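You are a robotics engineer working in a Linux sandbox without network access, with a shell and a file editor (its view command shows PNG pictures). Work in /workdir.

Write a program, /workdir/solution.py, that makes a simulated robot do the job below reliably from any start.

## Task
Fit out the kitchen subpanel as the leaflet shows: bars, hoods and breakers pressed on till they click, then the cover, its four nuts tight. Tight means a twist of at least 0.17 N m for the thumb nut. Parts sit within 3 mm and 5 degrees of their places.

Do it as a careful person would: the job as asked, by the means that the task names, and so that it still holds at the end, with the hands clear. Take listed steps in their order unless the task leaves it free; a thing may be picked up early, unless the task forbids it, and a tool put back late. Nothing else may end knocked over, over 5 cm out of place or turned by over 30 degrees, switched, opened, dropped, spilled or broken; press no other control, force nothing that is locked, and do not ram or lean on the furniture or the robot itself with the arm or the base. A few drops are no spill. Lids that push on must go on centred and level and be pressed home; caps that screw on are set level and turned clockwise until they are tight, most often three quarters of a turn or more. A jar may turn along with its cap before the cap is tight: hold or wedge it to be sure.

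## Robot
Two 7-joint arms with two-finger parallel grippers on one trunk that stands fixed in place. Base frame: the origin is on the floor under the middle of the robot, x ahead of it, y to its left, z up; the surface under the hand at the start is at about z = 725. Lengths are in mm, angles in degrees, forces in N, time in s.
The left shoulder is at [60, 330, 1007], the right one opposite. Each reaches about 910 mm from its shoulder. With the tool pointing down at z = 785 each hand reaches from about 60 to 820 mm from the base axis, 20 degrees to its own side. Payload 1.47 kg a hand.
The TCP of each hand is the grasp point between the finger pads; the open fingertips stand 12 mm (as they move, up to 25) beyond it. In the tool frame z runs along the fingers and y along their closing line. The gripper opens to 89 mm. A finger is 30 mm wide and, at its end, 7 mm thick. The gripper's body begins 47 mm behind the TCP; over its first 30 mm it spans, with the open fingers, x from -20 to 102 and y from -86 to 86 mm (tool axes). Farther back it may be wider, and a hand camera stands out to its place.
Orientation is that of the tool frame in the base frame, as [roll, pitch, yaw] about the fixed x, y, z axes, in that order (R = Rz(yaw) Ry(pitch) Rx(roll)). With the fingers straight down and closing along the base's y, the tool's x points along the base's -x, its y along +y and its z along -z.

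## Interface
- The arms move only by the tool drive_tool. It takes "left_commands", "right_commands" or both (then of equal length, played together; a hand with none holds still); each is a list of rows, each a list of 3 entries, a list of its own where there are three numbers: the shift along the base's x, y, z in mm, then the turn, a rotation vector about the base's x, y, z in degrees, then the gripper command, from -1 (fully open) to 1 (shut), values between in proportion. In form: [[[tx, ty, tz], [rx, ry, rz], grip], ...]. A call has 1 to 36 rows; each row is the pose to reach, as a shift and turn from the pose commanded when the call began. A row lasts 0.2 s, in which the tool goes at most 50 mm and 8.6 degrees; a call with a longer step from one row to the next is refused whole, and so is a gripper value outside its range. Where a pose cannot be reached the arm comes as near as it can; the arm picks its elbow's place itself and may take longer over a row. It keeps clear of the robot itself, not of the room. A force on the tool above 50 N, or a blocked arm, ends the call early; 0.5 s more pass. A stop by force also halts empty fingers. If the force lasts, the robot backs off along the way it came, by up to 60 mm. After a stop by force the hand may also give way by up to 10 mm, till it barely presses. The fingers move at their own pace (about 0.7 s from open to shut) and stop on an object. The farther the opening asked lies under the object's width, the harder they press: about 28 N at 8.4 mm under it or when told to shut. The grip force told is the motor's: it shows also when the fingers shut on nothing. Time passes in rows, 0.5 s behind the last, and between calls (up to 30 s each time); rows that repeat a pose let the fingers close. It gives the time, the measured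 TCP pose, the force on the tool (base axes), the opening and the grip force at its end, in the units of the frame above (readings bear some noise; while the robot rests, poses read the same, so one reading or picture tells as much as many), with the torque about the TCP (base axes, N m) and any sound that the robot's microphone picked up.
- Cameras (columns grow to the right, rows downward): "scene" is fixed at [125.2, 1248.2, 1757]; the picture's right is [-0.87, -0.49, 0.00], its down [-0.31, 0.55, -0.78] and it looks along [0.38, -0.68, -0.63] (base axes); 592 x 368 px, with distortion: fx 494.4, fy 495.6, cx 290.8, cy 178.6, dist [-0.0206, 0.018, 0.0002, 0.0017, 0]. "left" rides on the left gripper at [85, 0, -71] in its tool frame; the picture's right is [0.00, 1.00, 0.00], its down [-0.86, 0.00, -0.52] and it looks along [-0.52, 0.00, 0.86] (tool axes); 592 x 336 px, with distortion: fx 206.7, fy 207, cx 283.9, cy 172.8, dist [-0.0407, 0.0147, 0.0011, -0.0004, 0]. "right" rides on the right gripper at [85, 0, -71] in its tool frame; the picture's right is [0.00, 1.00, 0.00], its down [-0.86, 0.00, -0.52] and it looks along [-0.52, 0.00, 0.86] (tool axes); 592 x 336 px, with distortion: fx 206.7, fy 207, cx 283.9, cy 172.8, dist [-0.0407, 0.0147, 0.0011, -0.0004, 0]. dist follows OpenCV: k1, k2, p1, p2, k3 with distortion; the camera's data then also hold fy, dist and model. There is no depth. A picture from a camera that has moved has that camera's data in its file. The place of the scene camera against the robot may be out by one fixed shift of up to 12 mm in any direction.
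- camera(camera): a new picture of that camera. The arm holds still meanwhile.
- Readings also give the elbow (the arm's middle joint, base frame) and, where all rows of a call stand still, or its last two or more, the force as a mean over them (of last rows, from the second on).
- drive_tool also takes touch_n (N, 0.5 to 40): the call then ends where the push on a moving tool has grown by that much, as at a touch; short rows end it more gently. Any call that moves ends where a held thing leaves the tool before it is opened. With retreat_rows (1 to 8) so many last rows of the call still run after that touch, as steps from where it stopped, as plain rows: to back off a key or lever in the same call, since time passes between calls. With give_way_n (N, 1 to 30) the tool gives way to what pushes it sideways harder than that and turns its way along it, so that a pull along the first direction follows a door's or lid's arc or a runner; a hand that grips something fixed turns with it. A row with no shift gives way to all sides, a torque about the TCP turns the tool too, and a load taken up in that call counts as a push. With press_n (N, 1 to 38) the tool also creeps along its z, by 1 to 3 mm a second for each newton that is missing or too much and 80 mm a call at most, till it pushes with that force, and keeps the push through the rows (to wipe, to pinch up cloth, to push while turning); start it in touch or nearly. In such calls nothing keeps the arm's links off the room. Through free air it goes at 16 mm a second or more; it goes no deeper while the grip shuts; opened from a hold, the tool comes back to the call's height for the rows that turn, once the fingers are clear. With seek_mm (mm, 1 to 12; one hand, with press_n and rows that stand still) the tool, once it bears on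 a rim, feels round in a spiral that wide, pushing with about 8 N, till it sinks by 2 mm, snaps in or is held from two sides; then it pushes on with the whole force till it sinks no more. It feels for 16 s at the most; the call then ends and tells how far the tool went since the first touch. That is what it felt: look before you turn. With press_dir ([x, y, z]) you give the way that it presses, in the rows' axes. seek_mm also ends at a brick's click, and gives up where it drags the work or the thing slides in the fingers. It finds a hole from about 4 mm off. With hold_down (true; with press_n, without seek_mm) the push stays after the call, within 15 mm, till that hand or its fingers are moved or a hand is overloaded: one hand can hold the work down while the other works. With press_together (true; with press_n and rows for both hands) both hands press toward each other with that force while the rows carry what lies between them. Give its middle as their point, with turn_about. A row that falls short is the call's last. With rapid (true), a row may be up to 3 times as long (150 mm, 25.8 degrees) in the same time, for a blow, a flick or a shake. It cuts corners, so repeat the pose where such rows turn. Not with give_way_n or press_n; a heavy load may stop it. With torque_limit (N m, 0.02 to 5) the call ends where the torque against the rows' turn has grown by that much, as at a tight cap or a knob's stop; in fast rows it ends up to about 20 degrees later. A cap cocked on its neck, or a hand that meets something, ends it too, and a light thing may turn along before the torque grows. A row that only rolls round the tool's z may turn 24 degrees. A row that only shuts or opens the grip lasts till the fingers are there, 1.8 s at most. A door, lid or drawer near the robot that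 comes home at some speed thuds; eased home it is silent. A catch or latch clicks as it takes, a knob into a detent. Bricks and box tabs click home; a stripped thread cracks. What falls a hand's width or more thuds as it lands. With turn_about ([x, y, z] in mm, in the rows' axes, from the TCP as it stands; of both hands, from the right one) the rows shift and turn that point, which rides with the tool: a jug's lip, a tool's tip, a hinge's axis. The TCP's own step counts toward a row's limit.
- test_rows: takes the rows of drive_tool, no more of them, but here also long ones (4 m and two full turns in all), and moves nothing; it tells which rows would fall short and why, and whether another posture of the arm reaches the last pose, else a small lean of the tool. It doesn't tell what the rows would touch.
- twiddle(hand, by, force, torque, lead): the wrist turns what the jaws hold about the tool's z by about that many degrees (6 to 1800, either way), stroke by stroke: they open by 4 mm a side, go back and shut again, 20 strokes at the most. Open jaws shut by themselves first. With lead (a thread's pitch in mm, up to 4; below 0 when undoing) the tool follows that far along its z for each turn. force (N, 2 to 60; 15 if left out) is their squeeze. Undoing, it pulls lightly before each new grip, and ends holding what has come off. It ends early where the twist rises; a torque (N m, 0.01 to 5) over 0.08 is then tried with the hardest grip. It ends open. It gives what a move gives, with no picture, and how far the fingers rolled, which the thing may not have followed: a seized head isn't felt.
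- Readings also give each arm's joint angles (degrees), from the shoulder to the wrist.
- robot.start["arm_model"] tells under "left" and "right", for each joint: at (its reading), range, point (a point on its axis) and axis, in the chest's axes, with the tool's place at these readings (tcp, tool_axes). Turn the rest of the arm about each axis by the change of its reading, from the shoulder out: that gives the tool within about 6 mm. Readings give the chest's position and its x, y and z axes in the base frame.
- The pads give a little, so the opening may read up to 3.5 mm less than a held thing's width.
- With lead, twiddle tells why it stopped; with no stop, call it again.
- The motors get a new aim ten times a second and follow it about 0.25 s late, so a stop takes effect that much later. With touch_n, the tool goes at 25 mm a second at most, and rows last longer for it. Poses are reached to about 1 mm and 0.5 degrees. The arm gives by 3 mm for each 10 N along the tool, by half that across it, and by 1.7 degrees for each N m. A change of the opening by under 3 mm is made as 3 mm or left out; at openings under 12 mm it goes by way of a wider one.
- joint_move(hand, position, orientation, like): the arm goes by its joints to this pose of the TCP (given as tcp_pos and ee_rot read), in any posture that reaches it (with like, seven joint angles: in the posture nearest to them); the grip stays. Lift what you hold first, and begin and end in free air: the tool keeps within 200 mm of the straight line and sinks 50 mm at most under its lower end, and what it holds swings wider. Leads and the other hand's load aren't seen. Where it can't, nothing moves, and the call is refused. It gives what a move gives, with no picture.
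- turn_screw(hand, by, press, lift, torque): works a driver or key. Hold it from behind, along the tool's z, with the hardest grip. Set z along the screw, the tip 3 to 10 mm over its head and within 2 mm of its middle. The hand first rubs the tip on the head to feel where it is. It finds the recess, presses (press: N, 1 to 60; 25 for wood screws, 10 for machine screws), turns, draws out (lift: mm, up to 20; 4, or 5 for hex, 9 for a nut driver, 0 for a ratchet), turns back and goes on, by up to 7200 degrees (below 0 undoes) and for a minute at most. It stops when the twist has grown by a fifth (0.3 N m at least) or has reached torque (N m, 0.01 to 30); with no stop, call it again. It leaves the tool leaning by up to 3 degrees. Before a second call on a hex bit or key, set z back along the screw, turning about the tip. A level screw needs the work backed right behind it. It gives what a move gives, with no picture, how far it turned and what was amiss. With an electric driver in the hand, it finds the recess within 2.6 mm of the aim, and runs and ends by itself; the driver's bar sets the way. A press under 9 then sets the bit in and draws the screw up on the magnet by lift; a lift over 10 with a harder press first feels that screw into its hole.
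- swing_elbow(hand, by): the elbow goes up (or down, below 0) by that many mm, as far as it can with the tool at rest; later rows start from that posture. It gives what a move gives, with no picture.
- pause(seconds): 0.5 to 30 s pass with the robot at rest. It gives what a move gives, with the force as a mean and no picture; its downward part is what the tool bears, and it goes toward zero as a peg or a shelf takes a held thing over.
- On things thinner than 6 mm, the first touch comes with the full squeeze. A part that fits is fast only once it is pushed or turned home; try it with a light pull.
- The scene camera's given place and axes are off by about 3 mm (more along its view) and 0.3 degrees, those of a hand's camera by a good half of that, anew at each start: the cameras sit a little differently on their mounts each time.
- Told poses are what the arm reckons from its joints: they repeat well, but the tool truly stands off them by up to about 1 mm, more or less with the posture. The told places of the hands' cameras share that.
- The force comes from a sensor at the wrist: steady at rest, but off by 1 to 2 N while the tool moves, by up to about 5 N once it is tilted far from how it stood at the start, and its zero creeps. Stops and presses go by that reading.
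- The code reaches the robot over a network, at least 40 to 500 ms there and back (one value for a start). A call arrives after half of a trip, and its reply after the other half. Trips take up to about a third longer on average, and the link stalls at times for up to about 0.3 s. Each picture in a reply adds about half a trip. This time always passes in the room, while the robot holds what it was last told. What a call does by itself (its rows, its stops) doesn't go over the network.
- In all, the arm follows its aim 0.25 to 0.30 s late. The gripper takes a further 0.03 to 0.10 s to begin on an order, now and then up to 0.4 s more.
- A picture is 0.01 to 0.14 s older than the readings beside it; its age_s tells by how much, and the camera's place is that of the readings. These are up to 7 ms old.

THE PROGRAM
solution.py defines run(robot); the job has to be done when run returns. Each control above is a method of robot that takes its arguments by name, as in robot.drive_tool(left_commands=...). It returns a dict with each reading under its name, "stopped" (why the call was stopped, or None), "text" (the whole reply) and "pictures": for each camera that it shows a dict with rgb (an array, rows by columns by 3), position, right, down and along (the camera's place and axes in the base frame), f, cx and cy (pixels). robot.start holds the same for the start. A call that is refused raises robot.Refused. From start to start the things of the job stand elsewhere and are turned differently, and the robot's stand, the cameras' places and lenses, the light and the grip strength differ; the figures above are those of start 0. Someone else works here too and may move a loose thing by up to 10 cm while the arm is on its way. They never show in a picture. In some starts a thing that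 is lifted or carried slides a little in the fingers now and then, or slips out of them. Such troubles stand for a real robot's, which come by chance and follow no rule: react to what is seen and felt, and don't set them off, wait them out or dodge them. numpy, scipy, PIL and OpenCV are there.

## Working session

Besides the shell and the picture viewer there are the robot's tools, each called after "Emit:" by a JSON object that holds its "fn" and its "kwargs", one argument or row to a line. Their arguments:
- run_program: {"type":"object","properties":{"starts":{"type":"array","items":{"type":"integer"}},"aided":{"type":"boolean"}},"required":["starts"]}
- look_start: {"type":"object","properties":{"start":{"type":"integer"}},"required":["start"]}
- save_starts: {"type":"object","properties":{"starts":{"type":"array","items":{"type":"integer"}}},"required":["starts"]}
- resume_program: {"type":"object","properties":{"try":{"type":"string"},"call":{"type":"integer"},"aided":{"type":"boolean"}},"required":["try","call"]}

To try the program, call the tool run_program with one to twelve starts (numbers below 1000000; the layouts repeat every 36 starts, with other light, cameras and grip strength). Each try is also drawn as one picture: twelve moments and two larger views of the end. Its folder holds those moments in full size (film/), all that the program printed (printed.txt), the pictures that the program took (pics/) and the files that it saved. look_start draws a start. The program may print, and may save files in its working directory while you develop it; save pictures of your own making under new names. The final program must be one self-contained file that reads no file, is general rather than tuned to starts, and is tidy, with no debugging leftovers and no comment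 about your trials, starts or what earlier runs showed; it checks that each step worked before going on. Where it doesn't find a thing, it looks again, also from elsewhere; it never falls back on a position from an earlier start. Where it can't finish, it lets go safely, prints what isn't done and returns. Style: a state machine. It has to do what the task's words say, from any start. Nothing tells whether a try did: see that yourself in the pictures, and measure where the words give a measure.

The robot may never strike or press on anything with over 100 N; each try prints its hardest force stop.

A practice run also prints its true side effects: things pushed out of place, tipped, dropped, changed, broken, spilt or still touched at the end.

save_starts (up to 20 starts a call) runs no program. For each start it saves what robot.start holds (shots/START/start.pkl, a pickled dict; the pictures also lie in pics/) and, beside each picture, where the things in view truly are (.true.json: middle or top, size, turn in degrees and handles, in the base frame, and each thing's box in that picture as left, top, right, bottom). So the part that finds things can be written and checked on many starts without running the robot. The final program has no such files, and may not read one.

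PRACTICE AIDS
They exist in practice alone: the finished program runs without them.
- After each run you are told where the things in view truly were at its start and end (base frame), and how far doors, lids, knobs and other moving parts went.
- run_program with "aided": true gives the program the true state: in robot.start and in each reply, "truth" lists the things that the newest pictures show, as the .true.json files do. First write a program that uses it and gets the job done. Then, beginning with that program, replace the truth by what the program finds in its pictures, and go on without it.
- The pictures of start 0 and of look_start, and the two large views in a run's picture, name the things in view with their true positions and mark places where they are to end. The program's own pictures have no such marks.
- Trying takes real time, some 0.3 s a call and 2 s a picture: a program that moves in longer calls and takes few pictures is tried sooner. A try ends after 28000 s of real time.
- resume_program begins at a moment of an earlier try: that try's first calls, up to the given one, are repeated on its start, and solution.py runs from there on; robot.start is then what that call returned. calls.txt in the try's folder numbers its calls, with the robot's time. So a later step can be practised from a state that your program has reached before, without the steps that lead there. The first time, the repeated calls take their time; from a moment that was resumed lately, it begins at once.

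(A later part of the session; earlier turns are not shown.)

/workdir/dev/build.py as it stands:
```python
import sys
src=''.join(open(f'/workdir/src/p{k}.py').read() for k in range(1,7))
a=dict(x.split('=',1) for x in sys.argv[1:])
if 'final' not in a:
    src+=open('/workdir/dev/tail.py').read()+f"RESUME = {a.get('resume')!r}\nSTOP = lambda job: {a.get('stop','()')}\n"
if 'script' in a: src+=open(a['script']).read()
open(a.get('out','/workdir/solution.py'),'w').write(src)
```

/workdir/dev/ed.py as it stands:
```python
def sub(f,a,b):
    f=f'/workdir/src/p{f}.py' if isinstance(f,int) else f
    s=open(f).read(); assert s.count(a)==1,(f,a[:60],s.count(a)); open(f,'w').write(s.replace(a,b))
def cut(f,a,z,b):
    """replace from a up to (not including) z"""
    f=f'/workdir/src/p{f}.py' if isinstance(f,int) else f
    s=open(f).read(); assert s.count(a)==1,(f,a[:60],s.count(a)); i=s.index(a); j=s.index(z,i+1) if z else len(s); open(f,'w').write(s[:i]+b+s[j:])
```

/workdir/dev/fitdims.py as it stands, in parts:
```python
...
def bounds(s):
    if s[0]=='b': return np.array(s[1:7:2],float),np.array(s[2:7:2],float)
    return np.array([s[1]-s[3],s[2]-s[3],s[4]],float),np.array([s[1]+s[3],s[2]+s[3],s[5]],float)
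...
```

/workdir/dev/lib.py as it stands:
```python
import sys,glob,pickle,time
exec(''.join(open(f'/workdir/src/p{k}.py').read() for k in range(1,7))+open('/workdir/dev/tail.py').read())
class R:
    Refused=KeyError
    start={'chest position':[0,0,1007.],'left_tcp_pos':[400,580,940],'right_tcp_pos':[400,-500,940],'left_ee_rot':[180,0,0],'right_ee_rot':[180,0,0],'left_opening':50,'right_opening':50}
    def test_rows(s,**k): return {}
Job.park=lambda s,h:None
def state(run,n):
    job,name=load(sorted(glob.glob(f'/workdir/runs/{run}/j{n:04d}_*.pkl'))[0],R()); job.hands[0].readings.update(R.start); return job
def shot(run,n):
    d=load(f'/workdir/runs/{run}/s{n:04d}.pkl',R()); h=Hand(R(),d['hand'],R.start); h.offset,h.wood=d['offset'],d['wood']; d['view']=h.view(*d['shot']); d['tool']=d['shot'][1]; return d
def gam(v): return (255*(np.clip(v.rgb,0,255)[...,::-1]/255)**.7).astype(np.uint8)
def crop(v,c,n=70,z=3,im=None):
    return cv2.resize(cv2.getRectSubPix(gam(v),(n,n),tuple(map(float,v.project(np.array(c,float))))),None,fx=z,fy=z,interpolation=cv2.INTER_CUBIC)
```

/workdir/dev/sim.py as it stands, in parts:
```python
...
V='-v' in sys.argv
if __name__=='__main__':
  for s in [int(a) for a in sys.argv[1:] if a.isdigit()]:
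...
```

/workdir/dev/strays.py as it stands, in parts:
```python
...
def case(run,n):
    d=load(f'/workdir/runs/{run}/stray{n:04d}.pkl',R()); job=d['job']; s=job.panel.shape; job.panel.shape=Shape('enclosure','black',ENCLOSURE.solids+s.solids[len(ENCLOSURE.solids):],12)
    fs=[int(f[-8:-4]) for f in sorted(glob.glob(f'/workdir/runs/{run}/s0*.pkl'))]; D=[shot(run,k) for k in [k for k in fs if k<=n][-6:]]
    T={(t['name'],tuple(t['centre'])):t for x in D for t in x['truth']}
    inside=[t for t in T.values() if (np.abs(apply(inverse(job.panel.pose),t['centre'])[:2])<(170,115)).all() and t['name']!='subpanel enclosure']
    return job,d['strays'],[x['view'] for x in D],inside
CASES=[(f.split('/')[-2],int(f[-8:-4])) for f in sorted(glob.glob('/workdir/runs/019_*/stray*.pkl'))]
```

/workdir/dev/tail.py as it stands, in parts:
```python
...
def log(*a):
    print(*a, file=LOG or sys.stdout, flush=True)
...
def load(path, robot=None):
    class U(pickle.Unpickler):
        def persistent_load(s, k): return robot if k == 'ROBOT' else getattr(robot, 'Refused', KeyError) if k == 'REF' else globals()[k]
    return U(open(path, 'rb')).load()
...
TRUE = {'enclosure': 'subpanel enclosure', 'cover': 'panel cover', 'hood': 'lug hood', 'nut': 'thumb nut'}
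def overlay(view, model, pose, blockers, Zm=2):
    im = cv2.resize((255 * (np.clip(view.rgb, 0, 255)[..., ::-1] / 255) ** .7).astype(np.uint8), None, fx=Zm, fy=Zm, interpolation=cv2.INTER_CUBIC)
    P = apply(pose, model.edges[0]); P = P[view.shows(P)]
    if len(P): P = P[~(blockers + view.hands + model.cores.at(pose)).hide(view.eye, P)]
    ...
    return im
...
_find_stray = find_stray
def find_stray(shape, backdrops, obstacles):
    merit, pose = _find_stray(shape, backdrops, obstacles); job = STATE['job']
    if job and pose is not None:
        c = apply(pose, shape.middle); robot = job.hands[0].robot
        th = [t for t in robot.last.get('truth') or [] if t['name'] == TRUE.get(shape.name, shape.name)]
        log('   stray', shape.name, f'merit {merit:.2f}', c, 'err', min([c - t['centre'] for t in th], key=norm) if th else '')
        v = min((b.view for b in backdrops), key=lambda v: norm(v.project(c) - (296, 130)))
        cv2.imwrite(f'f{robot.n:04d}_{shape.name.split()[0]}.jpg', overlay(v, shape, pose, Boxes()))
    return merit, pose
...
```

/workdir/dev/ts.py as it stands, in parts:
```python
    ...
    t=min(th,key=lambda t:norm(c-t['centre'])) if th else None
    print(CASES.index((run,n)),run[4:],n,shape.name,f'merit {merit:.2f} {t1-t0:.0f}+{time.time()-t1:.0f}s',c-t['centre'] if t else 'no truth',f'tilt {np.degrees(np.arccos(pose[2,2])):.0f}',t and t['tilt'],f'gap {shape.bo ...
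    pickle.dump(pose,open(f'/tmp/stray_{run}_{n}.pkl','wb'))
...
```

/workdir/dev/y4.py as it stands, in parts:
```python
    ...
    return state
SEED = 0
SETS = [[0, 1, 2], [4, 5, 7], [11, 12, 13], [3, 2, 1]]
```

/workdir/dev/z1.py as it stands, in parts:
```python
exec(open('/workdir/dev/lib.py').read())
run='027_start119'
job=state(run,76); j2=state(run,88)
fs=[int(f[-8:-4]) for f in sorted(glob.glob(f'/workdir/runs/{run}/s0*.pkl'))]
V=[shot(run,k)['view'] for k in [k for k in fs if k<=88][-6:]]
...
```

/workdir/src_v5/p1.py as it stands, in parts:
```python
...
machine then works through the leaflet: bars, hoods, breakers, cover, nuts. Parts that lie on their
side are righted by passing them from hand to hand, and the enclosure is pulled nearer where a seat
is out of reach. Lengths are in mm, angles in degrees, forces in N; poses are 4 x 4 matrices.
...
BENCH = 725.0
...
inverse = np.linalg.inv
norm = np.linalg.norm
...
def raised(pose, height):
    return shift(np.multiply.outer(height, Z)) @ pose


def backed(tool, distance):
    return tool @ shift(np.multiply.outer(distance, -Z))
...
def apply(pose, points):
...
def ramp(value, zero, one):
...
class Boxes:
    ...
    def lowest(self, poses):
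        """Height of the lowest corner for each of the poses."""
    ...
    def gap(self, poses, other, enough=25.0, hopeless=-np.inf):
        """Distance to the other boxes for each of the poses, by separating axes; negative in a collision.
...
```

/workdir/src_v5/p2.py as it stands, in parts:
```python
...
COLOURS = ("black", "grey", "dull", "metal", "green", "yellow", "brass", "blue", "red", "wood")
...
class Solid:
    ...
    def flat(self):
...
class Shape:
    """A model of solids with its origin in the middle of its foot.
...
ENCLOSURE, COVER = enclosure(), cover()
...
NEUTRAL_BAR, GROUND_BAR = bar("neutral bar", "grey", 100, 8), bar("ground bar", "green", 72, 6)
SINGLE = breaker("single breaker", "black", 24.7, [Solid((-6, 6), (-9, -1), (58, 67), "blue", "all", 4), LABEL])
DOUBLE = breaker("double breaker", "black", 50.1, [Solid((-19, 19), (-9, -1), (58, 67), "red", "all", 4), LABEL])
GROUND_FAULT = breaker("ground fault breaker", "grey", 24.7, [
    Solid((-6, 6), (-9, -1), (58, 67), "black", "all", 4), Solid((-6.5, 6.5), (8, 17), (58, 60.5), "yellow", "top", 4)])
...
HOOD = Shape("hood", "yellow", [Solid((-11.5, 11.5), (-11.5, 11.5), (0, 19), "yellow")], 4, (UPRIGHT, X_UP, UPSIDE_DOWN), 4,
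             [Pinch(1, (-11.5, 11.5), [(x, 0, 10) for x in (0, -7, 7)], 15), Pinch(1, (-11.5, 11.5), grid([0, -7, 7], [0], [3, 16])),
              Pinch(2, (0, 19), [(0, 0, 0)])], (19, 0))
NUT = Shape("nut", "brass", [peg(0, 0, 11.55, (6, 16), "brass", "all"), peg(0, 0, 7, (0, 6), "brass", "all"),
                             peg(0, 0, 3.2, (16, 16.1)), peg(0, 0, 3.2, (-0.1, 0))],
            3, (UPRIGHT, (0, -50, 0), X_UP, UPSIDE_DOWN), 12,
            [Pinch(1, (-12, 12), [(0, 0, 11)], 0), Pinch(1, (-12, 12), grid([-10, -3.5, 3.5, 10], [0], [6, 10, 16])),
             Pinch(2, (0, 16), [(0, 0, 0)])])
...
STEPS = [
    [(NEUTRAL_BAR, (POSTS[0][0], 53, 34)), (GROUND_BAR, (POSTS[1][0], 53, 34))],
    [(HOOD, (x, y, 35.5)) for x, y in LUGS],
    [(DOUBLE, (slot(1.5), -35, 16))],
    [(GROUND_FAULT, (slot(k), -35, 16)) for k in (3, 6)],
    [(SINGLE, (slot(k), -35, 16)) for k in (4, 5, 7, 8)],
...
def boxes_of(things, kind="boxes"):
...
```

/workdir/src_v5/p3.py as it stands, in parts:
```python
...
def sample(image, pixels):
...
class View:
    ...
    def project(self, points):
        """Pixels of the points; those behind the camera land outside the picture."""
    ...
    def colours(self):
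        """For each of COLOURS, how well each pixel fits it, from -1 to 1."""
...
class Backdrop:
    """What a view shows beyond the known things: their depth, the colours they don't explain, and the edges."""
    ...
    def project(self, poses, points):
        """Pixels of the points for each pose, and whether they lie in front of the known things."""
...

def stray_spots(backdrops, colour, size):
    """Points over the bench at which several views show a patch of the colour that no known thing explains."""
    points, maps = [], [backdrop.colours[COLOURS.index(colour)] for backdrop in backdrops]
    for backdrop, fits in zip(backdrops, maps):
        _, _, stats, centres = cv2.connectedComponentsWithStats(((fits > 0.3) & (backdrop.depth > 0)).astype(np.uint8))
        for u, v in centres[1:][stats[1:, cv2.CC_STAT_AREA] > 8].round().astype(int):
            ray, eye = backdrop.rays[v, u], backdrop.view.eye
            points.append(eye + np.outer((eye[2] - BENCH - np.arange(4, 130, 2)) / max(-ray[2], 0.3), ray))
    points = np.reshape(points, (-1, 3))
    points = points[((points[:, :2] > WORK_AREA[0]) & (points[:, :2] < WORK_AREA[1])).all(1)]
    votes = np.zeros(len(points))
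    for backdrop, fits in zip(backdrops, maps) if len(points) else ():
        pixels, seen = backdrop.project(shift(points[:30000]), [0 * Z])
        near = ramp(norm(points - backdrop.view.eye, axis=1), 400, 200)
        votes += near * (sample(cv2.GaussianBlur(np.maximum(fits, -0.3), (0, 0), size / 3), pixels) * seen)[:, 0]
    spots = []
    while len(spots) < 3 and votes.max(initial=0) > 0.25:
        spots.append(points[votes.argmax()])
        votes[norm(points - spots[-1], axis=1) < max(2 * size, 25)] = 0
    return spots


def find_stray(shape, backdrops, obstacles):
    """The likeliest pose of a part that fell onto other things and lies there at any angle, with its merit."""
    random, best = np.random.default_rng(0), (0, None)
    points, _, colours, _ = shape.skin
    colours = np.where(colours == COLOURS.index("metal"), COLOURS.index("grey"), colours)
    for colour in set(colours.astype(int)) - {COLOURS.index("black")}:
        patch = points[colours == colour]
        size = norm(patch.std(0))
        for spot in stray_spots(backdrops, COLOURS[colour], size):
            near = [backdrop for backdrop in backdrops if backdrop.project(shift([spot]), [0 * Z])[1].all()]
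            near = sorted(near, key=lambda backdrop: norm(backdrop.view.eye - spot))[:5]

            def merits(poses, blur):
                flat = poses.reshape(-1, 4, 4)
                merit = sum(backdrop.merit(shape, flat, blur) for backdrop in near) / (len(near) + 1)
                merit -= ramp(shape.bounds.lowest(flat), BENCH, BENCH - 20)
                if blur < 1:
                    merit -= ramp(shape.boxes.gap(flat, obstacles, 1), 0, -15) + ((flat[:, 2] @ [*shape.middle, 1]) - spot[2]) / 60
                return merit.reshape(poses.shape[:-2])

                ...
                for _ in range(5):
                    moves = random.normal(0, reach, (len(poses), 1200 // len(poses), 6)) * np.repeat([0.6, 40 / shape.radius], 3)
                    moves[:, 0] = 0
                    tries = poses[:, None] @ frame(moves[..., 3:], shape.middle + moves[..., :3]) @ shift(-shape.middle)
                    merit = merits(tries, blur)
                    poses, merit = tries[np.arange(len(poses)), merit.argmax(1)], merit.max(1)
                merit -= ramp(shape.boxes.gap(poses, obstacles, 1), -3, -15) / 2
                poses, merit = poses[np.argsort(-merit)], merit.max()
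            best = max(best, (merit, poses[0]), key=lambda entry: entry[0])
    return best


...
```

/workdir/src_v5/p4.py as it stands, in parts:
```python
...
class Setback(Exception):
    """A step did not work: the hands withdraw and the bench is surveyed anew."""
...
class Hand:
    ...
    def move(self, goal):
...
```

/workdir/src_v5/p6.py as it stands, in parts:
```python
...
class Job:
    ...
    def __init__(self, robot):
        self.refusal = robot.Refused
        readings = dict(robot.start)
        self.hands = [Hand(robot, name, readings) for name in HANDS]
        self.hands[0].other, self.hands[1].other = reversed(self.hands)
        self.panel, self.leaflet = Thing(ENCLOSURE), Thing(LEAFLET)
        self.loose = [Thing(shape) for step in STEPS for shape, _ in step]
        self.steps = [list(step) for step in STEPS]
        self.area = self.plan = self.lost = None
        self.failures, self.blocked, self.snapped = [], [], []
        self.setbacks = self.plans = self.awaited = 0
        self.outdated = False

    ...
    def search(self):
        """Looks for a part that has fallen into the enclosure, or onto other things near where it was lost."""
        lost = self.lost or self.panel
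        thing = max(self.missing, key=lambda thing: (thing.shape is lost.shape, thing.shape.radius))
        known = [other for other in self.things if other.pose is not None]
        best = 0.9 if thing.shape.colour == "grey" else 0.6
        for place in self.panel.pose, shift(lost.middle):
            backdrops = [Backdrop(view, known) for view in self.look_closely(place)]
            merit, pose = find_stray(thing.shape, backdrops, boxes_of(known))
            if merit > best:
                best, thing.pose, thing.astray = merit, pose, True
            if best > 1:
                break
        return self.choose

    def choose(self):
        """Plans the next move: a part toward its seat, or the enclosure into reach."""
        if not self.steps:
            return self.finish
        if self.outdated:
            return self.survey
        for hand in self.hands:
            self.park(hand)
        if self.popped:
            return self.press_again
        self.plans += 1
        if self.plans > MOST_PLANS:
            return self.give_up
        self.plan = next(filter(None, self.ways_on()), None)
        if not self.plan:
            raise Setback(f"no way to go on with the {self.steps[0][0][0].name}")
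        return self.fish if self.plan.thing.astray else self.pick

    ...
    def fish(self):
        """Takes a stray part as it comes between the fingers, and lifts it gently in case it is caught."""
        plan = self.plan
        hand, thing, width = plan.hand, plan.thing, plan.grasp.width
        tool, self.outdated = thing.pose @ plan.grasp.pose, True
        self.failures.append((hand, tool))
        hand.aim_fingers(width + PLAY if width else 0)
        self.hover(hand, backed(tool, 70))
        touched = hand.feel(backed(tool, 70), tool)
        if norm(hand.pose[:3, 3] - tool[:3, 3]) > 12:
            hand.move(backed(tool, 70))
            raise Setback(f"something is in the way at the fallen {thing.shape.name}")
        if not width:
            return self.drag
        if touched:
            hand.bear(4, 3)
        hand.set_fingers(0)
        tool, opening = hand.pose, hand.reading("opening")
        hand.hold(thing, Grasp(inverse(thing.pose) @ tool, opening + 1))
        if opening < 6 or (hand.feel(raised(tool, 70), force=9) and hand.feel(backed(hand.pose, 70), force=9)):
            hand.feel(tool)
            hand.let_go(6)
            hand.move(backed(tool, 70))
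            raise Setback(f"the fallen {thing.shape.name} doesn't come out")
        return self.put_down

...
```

```bash
cd /workdir && export OMP_NUM_THREADS=1 OPENBLAS_NUM_THREADS=1 && cat > dev/z2.py <<'E'
# python3 dev/z2.py name [case numbers]: stray finder on recorded searches
exec(open('/workdir/dev/lib.py').read())
import re
def cases():
    out=[]
    for f in sorted(glob.glob('/workdir/runs/019_*/stray*.pkl')): out.append((f.split('/')[-2],int(f[-8:-4]),None))
    for f in sorted(glob.glob('/workdir/runs/0[2-9]*/log.txt')):
        run=f.split('/')[-2]; last=None; seen=[]
        if run=='020_start14': continue
        for l in open(f):
            m=re.match(r'== (\d+) search',l)
            if m: last=int(m.group(1))
            m=re.match(r'   stray (.*) merit (\S+) \[(.*?)\]',l)
            if m and last:
                c=np.array(m.group(3).split(),float); name=m.group(1)
                if sum(n==name for n in seen)<(1 if run.startswith('020') else 2): out.append((run,last,name))
                seen.append(name); last=None
    return out
def case(run,n,name):
    fs=[int(f[-8:-4]) for f in sorted(glob.glob(f'/workdir/runs/{run}/s0*.pkl'))]
    if name is None:
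        d=load(f'/workdir/runs/{run}/stray{n:04d}.pkl',R()); job=d['job']; shape=d['strays'][-1]; ks=[k for k in fs if k<=n][-6:]
    else:
        job=state(run,n) if len(glob.glob(f'/workdir/runs/{run}/j{n:04d}_*.pkl'))==1 else load(f'/workdir/runs/{run}/j{n:04d}_search.pkl',R())[0]
        shape=[s for st in STEPS for s,_ in st if s.name==name][0]; ks=[k for k in fs if k>n][:6]
    s=job.panel.shape; job.panel.shape=Shape('enclosure','black',ENCLOSURE.solids+s.solids[len(ENCLOSURE.solids):],12)
    D=[shot(run,k) for k in ks]
    T={(t['name'],tuple(t['centre'])):t for x in D for t in x['truth'] or []}
    th=[t for t in T.values() if t['name']==TRUE.get(shape.name,shape.name) and (np.abs(apply(inverse(job.panel.pose),t['centre'])[:2])<(170,115)).all()]
    if run=='027_start119': th=[dict(centre=np.array([613,256,752.]),tilt=0)]
    return job,shape,[x['view'] for x in D],th
if __name__=='__main__':
    C=cases(); sel=[int(a) for a in sys.argv[2:]] or range(len(C)); ims=[]
    for i in sel:
        if i>=len(C): continue
        run,n,name=C[i]; job,shape,V,th=case(run,n,name); t0=time.time()
        known=[t for t in job.things if t.pose is not None]
        B=[Backdrop(v,known) for v in V]
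        merit,pose=find_stray(shape,B,boxes_of(known))
        if pose is None: print(i,run,n,shape.name,'NONE'); continue
        c=apply(pose,shape.middle); t=min(th,key=lambda t:norm(c-t['centre'])) if th else None
        print(i,run[1:3]+run[9:],n,shape.name[:8],f'm {merit:.2f} {time.time()-t0:.0f}s',c-t['centre'] if t else c,f'tilt {np.degrees(np.arccos(pose[2,2])):.0f}',t and t['tilt'],f'gap {shape.boxes.gap(pose,boxes_of(known))[0]:.1f}',flush=True)
        v=min(V,key=lambda v:norm(v.project(c)-(296,130))); im=overlay(v,shape,pose,boxes_of(known,'cores'))
        im=cv2.getRectSubPix(im,(280,280),tuple(map(float,v.project(c)*2))); cv2.putText(im,str(i),(4,20),0,.7,(0,0,255),2); ims.append(im)
    ims+=[np.zeros((280,280,3),np.uint8)]*(-len(ims)%6)
    cv2.imwrite(f'/workdir/v/{sys.argv[1]}.jpg',np.vstack([np.hstack(ims[k:k+6]) for k in range(0,len(ims),6)]))
E
(python3 dev/z2.py A $(seq 0 2 44) > /tmp/A.txt 2>&1 &  python3 dev/z2.py B $(seq 1 2 44) > /tmp/B.txt 2>&1; wait); sort -n /tmp/A.txt /tmp/B.txt | tee /tmp/base.txt
```

```text
0 191 199 single b m 1.05 11s [ 0.4 -1.7  1.1] tilt 48 49 gap 0.0
1 191 278 ground f m 1.56 10s [-233.    32.5  -21.2] tilt 119 0 gap 4.3
2 1911 46 neutral  m 1.43 10s [0.6 1.3 1.2] tilt 2 0 gap 0.4
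3 1911 67 ground b m 1.65 10s [0.3 1.6 1.3] tilt 3 0 gap 1.5
4 1911 88 hood m 1.36 2s [-0.8  1.7 -0. ] tilt 157 157 gap -0.0
5 1921 125 double b m 1.40 17s [ 0.4 -0.3  0.1] tilt 30 30 gap -1.1
6 1921 147 hood m 2.05 3s [ 1.1 -0.3  0. ] tilt 96 98 gap -0.4
7 1921 215 single b m 1.48 11s [ 0.4 -0.2  0.4] tilt 19 20 gap -0.5
8 1922 93 neutral  m 2.18 10s [-0.4  0.3  0.3] tilt 83 90 gap 0.1
9 1922 138 ground b m 1.97 15s [-7.  14.6 15.2] tilt 152 90 gap 1.2
10 194 57 neutral  m 1.24 10s [ 1.1 -0.8 -2.1] tilt 96 0 gap -0.0
11 194 114 ground b m 1.46 10s [-0.   0.6  0.8] tilt 2 0 gap 1.6
12 194 135 hood m 2.08 3s [0.6 0.9 1.6] tilt 89 90 gap 0.0
13 196 91 double b m 1.82 19s [ 0.3 -0.4 -0.2] tilt 18 18 gap -1.0
14 196 112 hood m 2.09 3s [1.5 0.9 1. ] tilt 89 90 gap 1.1
15 196 145 single b m 1.02 9s [0.1 0.5 0.9] tilt 91 90 gap -0.3
16 198 92 double b m 1.78 18s [-0.6  0.4 -0.9] tilt 48 47 gap -3.3
17 198 113 hood m 1.93 3s [-1.1 -0.4  0.4] tilt 2 180 gap 0.5
18 198 147 single b m 0.46 9s [-1.2  0.7 -0.2] tilt 138 138 gap -0.4
19 199 124 double b m 1.60 17s [-0.1 -0.6  0.2] tilt 21 21 gap -1.6
20 199 146 hood m 0.87 2s [-0.6 -0.6  0.2] tilt 90 90 gap -0.2
21 199 179 single b m 0.92 10s [ 0.7 -0.8  1. ] tilt 90 90 gap -0.4
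22 2012 121 neutral  m 2.21 10s [751.1 195.2 740.1] tilt 176 None gap 0.2
23 2015 109 hood m 2.25 3s [ 0.4  0.3 -0.1] tilt 91 90 gap 0.1
24 2015 640 nut m 1.48 4s [812.9 294.3 737.1] tilt 7 None gap 0.0
25 2017 89 double b m 1.48 18s [-4.9 -1.   1.6] tilt 16 8 gap -1.7
26 2017 298 single b m 1.26 12s [ 1.4  4.  -0.4] tilt 64 67 gap -0.2
27 21102 771 nut m 1.90 3s [691.  108.5 798.5] tilt 180 None gap -0.1
28 021_start102 1026 nut NONE
29 21103 415 single b m 1.26 11s [628.9 154.  783.1] tilt 15 None gap -1.1
30 21106 234 ground b m 2.19 13s [706.2 110.5 746.9] tilt 94 None gap 0.1
31 21106 293 ground b m 2.40 13s [706.6 112.  744.3] tilt 90 None gap 0.7
32 025_start117 586 single breaker NONE
33 27119 76 neutral  m 1.29 9s [128.5 -53.5  74.2] tilt 78 0 gap 14.5
34 27119 137 neutral  m 1.24 10s [129.7 -74.3  68.4] tilt 78 0 gap 7.1
```

```bash
cd /workdir && export OMP_NUM_THREADS=1 OPENBLAS_NUM_THREADS=1 && PYTHONPATH=dev python3 - <<'E'
from ed import *
sub(3,"while len(spots) < 3 and votes.max(initial=0) > 0.25:","while len(spots) < 6 and votes.max(initial=0) > 0.25:")
sub(3,"votes += near * (sample(cv2.GaussianBlur(np.maximum(fits, -0.3), (0, 0), size / 3), pixels) * seen)[:, 0]",
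      "votes += near * (sample(cv2.GaussianBlur(np.maximum(fits, -0.3), (0, 0), girth / 2), pixels) * seen)[:, 0]")
sub(3,"def stray_spots(backdrops, colour, size):","def stray_spots(backdrops, colour, size, girth):")
sub(3,"stray_spots(backdrops, COLOURS[colour], size):","stray_spots(backdrops, COLOURS[colour], size, np.median(patch.std(0))):")
sub(3,"""merit -= ramp(shape.boxes.gap(flat, obstacles, 1), 0, -15) + ((flat[:, 2] @ [*shape.middle, 1]) - spot[2]) / 60""",
      """merit -= ramp(shape.boxes.gap(flat, obstacles, 1), 0, -15) + height(flat) / 60""")
sub(3,"""            best = max(best, (merit, poses[0]), key=lambda entry: entry[0])
""","""            sunk = raised(poses[0], -12)
            merit += height(poses[0]) / 60 - ramp(min(shape.boxes.gap(sunk, obstacles)[0], shape.bounds.lowest(sunk) - BENCH), -3, 3)
            best = max(best, (merit, poses[0]), key=lambda entry: entry[0])
""")
sub(3,"""    for colour in set(colours.astype(int))""","""
    def height(poses):
        return poses[..., 2, :] @ [*shape.middle, 1] - BENCH

    for colour in set(colours.astype(int))""")
E
(python3 dev/z2.py A $(seq 0 2 44) > /tmp/A.txt 2>&1 &  python3 dev/z2.py B $(seq 1 2 44) > /tmp/B.txt 2>&1; wait); sort -n /tmp/A.txt /tmp/B.txt
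```

```text
0 191 199 single b m 0.81 27s [ 0.1 -1.7  1.2] tilt 48 49 gap -0.0
1 191 278 ground f m 1.16 20s [-221.    37.2  -28.3] tilt 90 0 gap 0.0
2 1911 46 neutral  m 1.11 25s [-1.4  0.6 -1.9] tilt 109 0 gap -0.0
3 1911 67 ground b m 1.68 23s [0.2 1.8 1.2] tilt 3 0 gap 1.6
4 1911 88 hood m 1.12 3s [-0.7  1.6  0.2] tilt 21 157 gap -0.0
5 1921 125 double b m 0.88 33s [ 0.5 -0.5  0.5] tilt 30 30 gap -0.7
6 1921 147 hood m 1.59 4s [ 1.1 -0.3 -0. ] tilt 84 98 gap -0.5
7 1921 215 single b m 0.70 23s [ 0.5 -0.3  0.3] tilt 18 20 gap -0.5
8 1922 93 neutral  m 1.84 22s [-0.3  0.4 -0.9] tilt 90 90 gap 0.0
9 1922 138 ground b m 1.49 27s [-1.   0.4 -0.8] tilt 92 90 gap -0.0
10 194 57 neutral  m 0.76 23s [ 0.1 -0.8  0. ] tilt 116 0 gap -0.7
11 194 114 ground b m 1.45 21s [-0.1  0.8  0.6] tilt 2 0 gap 1.0
12 194 135 hood m 1.94 5s [0.6 0.9 1.6] tilt 89 90 gap 0.0
13 196 91 double b m 0.98 34s [ 0.5 -0.3  0. ] tilt 18 18 gap -0.9
14 196 112 hood m 1.43 5s [1.6 0.7 1.3] tilt 90 90 gap 1.4
15 196 145 single b m 0.92 22s [0.1 0.6 1.1] tilt 91 90 gap 0.0
16 198 92 double b m 0.83 32s [-0.6  0.4 -0.9] tilt 48 47 gap -3.3
17 198 113 hood m 1.62 3s [-1.  -0.3  0.2] tilt 2 180 gap 0.2
18 198 147 single b m 0.74 18s [-1.3  0.8 -0.2] tilt 138 138 gap -0.4
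19 199 124 double b m 0.80 36s [-0.1 -0.6  0.2] tilt 21 21 gap -1.6
20 199 146 hood m 0.69 2s [-0.7 -0.4  0.2] tilt 90 90 gap -0.1
21 199 179 single b m 0.81 17s [ 0.6 -0.9  1.4] tilt 90 90 gap -0.0
22 2012 121 neutral  m 1.46 23s [751.1 196.  743.3] tilt 173 None gap 0.1
23 2015 109 hood m 1.57 4s [ 0.4  0.  -0.2] tilt 91 90 gap 0.0
24 2015 640 nut m 1.14 6s [812.7 294.5 738. ] tilt 12 None gap 0.1
25 2017 89 double b m 0.62 38s [-5.  -0.8  1.2] tilt 16 8 gap -1.9
26 2017 298 single b m 0.90 23s [-0.8 -1.  -0.7] tilt 67 67 gap -0.9
27 21102 771 nut m 1.41 2s [690.8 108.8 798.7] tilt 179 None gap -0.0
28 021_start102 1026 nut NONE
29 21103 415 single b m 0.77 21s [629.  154.  783.2] tilt 15 None gap -1.0
30 21106 234 ground b m 1.55 26s [706.1 111.2 738.5] tilt 81 None gap -0.0
31 21106 293 ground b m 1.55 28s [706.1 111.2 738.5] tilt 82 None gap 0.0
32 025_start117 586 single breaker NONE
33 27119 76 neutral  m 1.27 27s [0.2 0.2 0.5] tilt 2 0 gap 0.9
34 27119 137 neutral  m 1.21 22s [ 1.4  0.7 -2. ] tilt 99 0 gap 0.0
```

View /workdir/v/B.jpg

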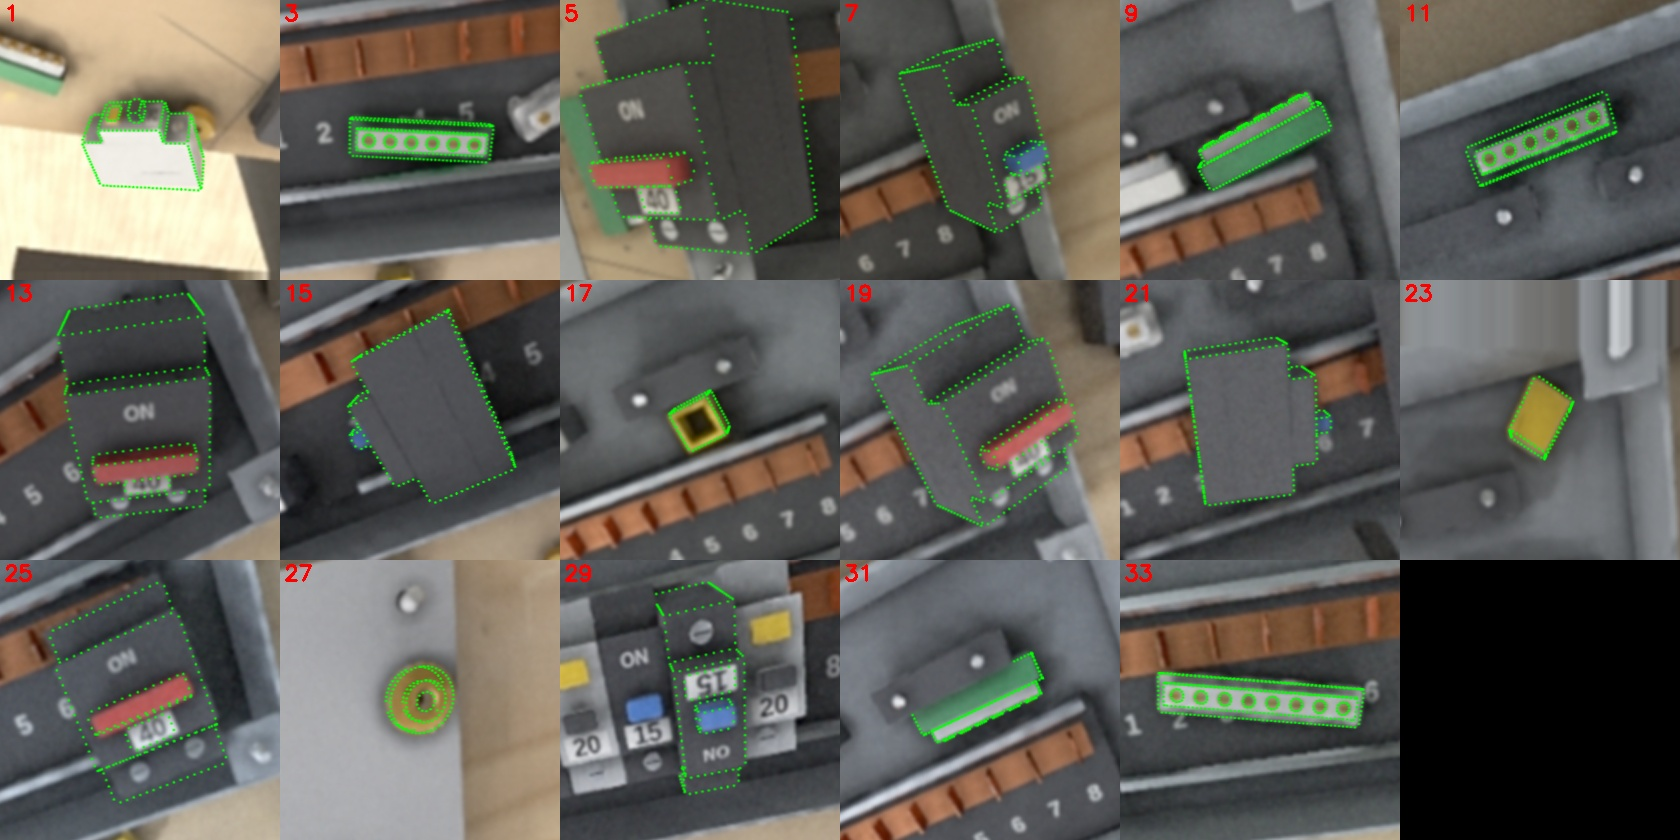

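```bash
cd /workdir && export OMP_NUM_THREADS=1 OPENBLAS_NUM_THREADS=1 && cat > dev/z3.py <<'E'
__name__='x'
exec(open('/workdir/dev/z2.py').read())
C=cases()
for i in map(int,sys.argv[1:]):
    run,n,name=C[i]; job,shape,V,th=case(run,n,name); known=[t for t in job.things if t.pose is not None]
    B=[Backdrop(v,known) for v in V]; out=[]
    for s in (NEUTRAL_BAR,GROUND_BAR,HOOD,SINGLE,GROUND_FAULT,DOUBLE,NUT):
        m,p=find_stray(s,B,boxes_of(known))
        d=-1 if p is None or not th else min(norm(apply(p,s.middle)-t['centre']) for t in th)
        out.append(f"{s.name[:8]} {m:.2f}({d:.0f})")
    print(i,shape.name,'|',' '.join(out),flush=True)
E
(python3 dev/z3.py 6 12 20 > /tmp/A.txt 2>&1 &  python3 dev/z3.py 15 21 23 > /tmp/B.txt 2>&1; wait); sort -n /tmp/A.txt /tmp/B.txt
```

```text
6 hood | neutral  0.33(161) ground b 0.37(51) hood 1.59(1) single b 0.48(219) ground f 0.00(-1) double b 0.86(182) nut 0.86(5)
12 hood | neutral  0.78(182) ground b 1.44(134) hood 1.94(2) single b 0.38(90) ground f 0.20(86) double b 0.25(62) nut 0.97(6)
15 single breaker | neutral  0.50(144) ground b 0.11(214) hood 1.49(136) single b 0.92(1) ground f 0.10(146) double b 0.99(138) nut 1.00(137)
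20 hood | neutral  0.73(144) ground b 0.27(186) hood 0.69(1) single b 0.43(173) ground f 0.00(-1) double b 0.84(279) nut 1.10(6)
21 single breaker | neutral  0.23(64) ground b 0.31(97) hood 0.00(-1) single b 0.81(2) ground f 0.00(-1) double b 0.82(104) nut 1.23(173)
23 hood | neutral  0.51(112) ground b 0.32(180) hood 1.57(0) single b 0.41(183) ground f 0.20(95) double b 0.31(167) nut 0.95(3)
```

```bash
cd /workdir && export OMP_NUM_THREADS=1 OPENBLAS_NUM_THREADS=1 && PYTHONPATH=dev python3 - <<'E'
from ed import *
sub(3,'''def find_stray(shape, backdrops, obstacles):
    """The likeliest pose of a part that fell onto other things and lies there at any angle, with its merit."""''',
'''def find_stray(shape, backdrops, obstacles, misses=()):
    """The likeliest pose of a part that fell onto other things and lies there at any angle, with its merit.

    A pose counts for less if nothing bears it, or if the fingers have tried that place in vain (misses).
    """''')
sub(3,"""            best = max(best, (merit, poses[0]), key=lambda entry: entry[0])
""","""            merit -= 0.2 * sum(norm(apply(poses[0], shape.middle) - miss) < 25 for miss in misses)
            best = max(best, (merit, poses[0]), key=lambda entry: entry[0])
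""")
sub(6,"""        best = 0.9 if thing.shape.colour == "grey" else 0.6
""","""        best = 0.45
""")
sub(6,"find_stray(thing.shape, backdrops, boxes_of(known))","find_stray(thing.shape, backdrops, boxes_of(known), self.misses)")
sub(6,"            if best > 1:\n","            if best > 0.9:\n")
sub(6,"self.failures, self.blocked, self.snapped = [], [], []","self.failures, self.misses, self.blocked, self.snapped = [], [], [], []")
sub(6,"""        if not self.plan:
            raise Setback(f"no way to go on""","""        if not self.plan:
            self.misses = []
            raise Setback(f"no way to go on""")
sub(6,"""            hand.move(backed(tool, 70))
            raise Setback(f"the fallen {thing.shape.name} doesn't come out")""","""            hand.move(backed(tool, 70))
            self.misses.append(apply(plan.pose, thing.shape.middle))
            raise Setback(f"the fallen {thing.shape.name} doesn't come out")""")
E
sed -i 's/def find_stray(shape, backdrops, obstacles):/def find_stray(shape, backdrops, obstacles, misses=()):/; s/_find_stray(shape, backdrops, obstacles);/_find_stray(shape, backdrops, obstacles, misses);/' dev/tail.py; sed -i 's/^SEED = 0/SEED = 100/' dev/y4.py; python3 dev/build.py script=dev/y4.py; grep -n -B3 -A3 "force stop\|stopped" runs/027_start121/log.txt | grep -i "force" | head -5 | cut -c1-260
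```

```text
30:35 t86 l drive22 {'touch_n': 4.0} [415.2 625.1 750.2] F [-0.1  0.1 -0.5] T [-0.01, -0.03, -0.01] o 72.0 q [-44, 20, 4, 131, -3, 26, -7] stopped in row 22 (left hand): the force on the tool changed by as much as was asked; the commanded pose now lies on the 
45:47 t112 r drive22 {'touch_n': 4.0} [ 448.8 -341.   766.4] F [ 0.4  0.  -0.4] T [0.01, 0.08, 0.0] o 10.1 q [-6, 8, 4, 147, -1, 23, 0] stopped in row 22 (right hand): the force on the tool changed by as much as was asked; the commanded pose now lies on the ro
74:70 t164 r drive22 {'touch_n': 4.0} [410.7 331.  756. ] F [0.  0.3 0.6] T [0.03, 0.02, 0.01] o 18.0 q [50, 68, 28, 54, -42, 53, -127] stopped in row 22 (right hand): the force on the tool changed by as much as was asked; the commanded pose now lies on the ro
93:84 t196 l drive6 {'touch_n': 4.0} [707.3 177.6 798.9] F [-0.1  0.3 -0.9] T [0.06, -0.01, 0.0] o 18.0 q [-6, 54, 33, 70, -31, 64, -61] stopped in row 6 (left hand): the force on the tool changed by as much as was asked; the commanded pose now lies on the row
118:102 t236 l drive4 {'touch_n': 4.0} [707.6  59.5 800.2] F [-0.3  0.2  0.2] T [0.0, 0.0, 0.01] o 18.0 q [2, 66, 43, 53, -39, 71, -52] stopped in row 4 (left hand): the force on the tool changed by as much as was asked; the commanded pose now lies on the row'
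```

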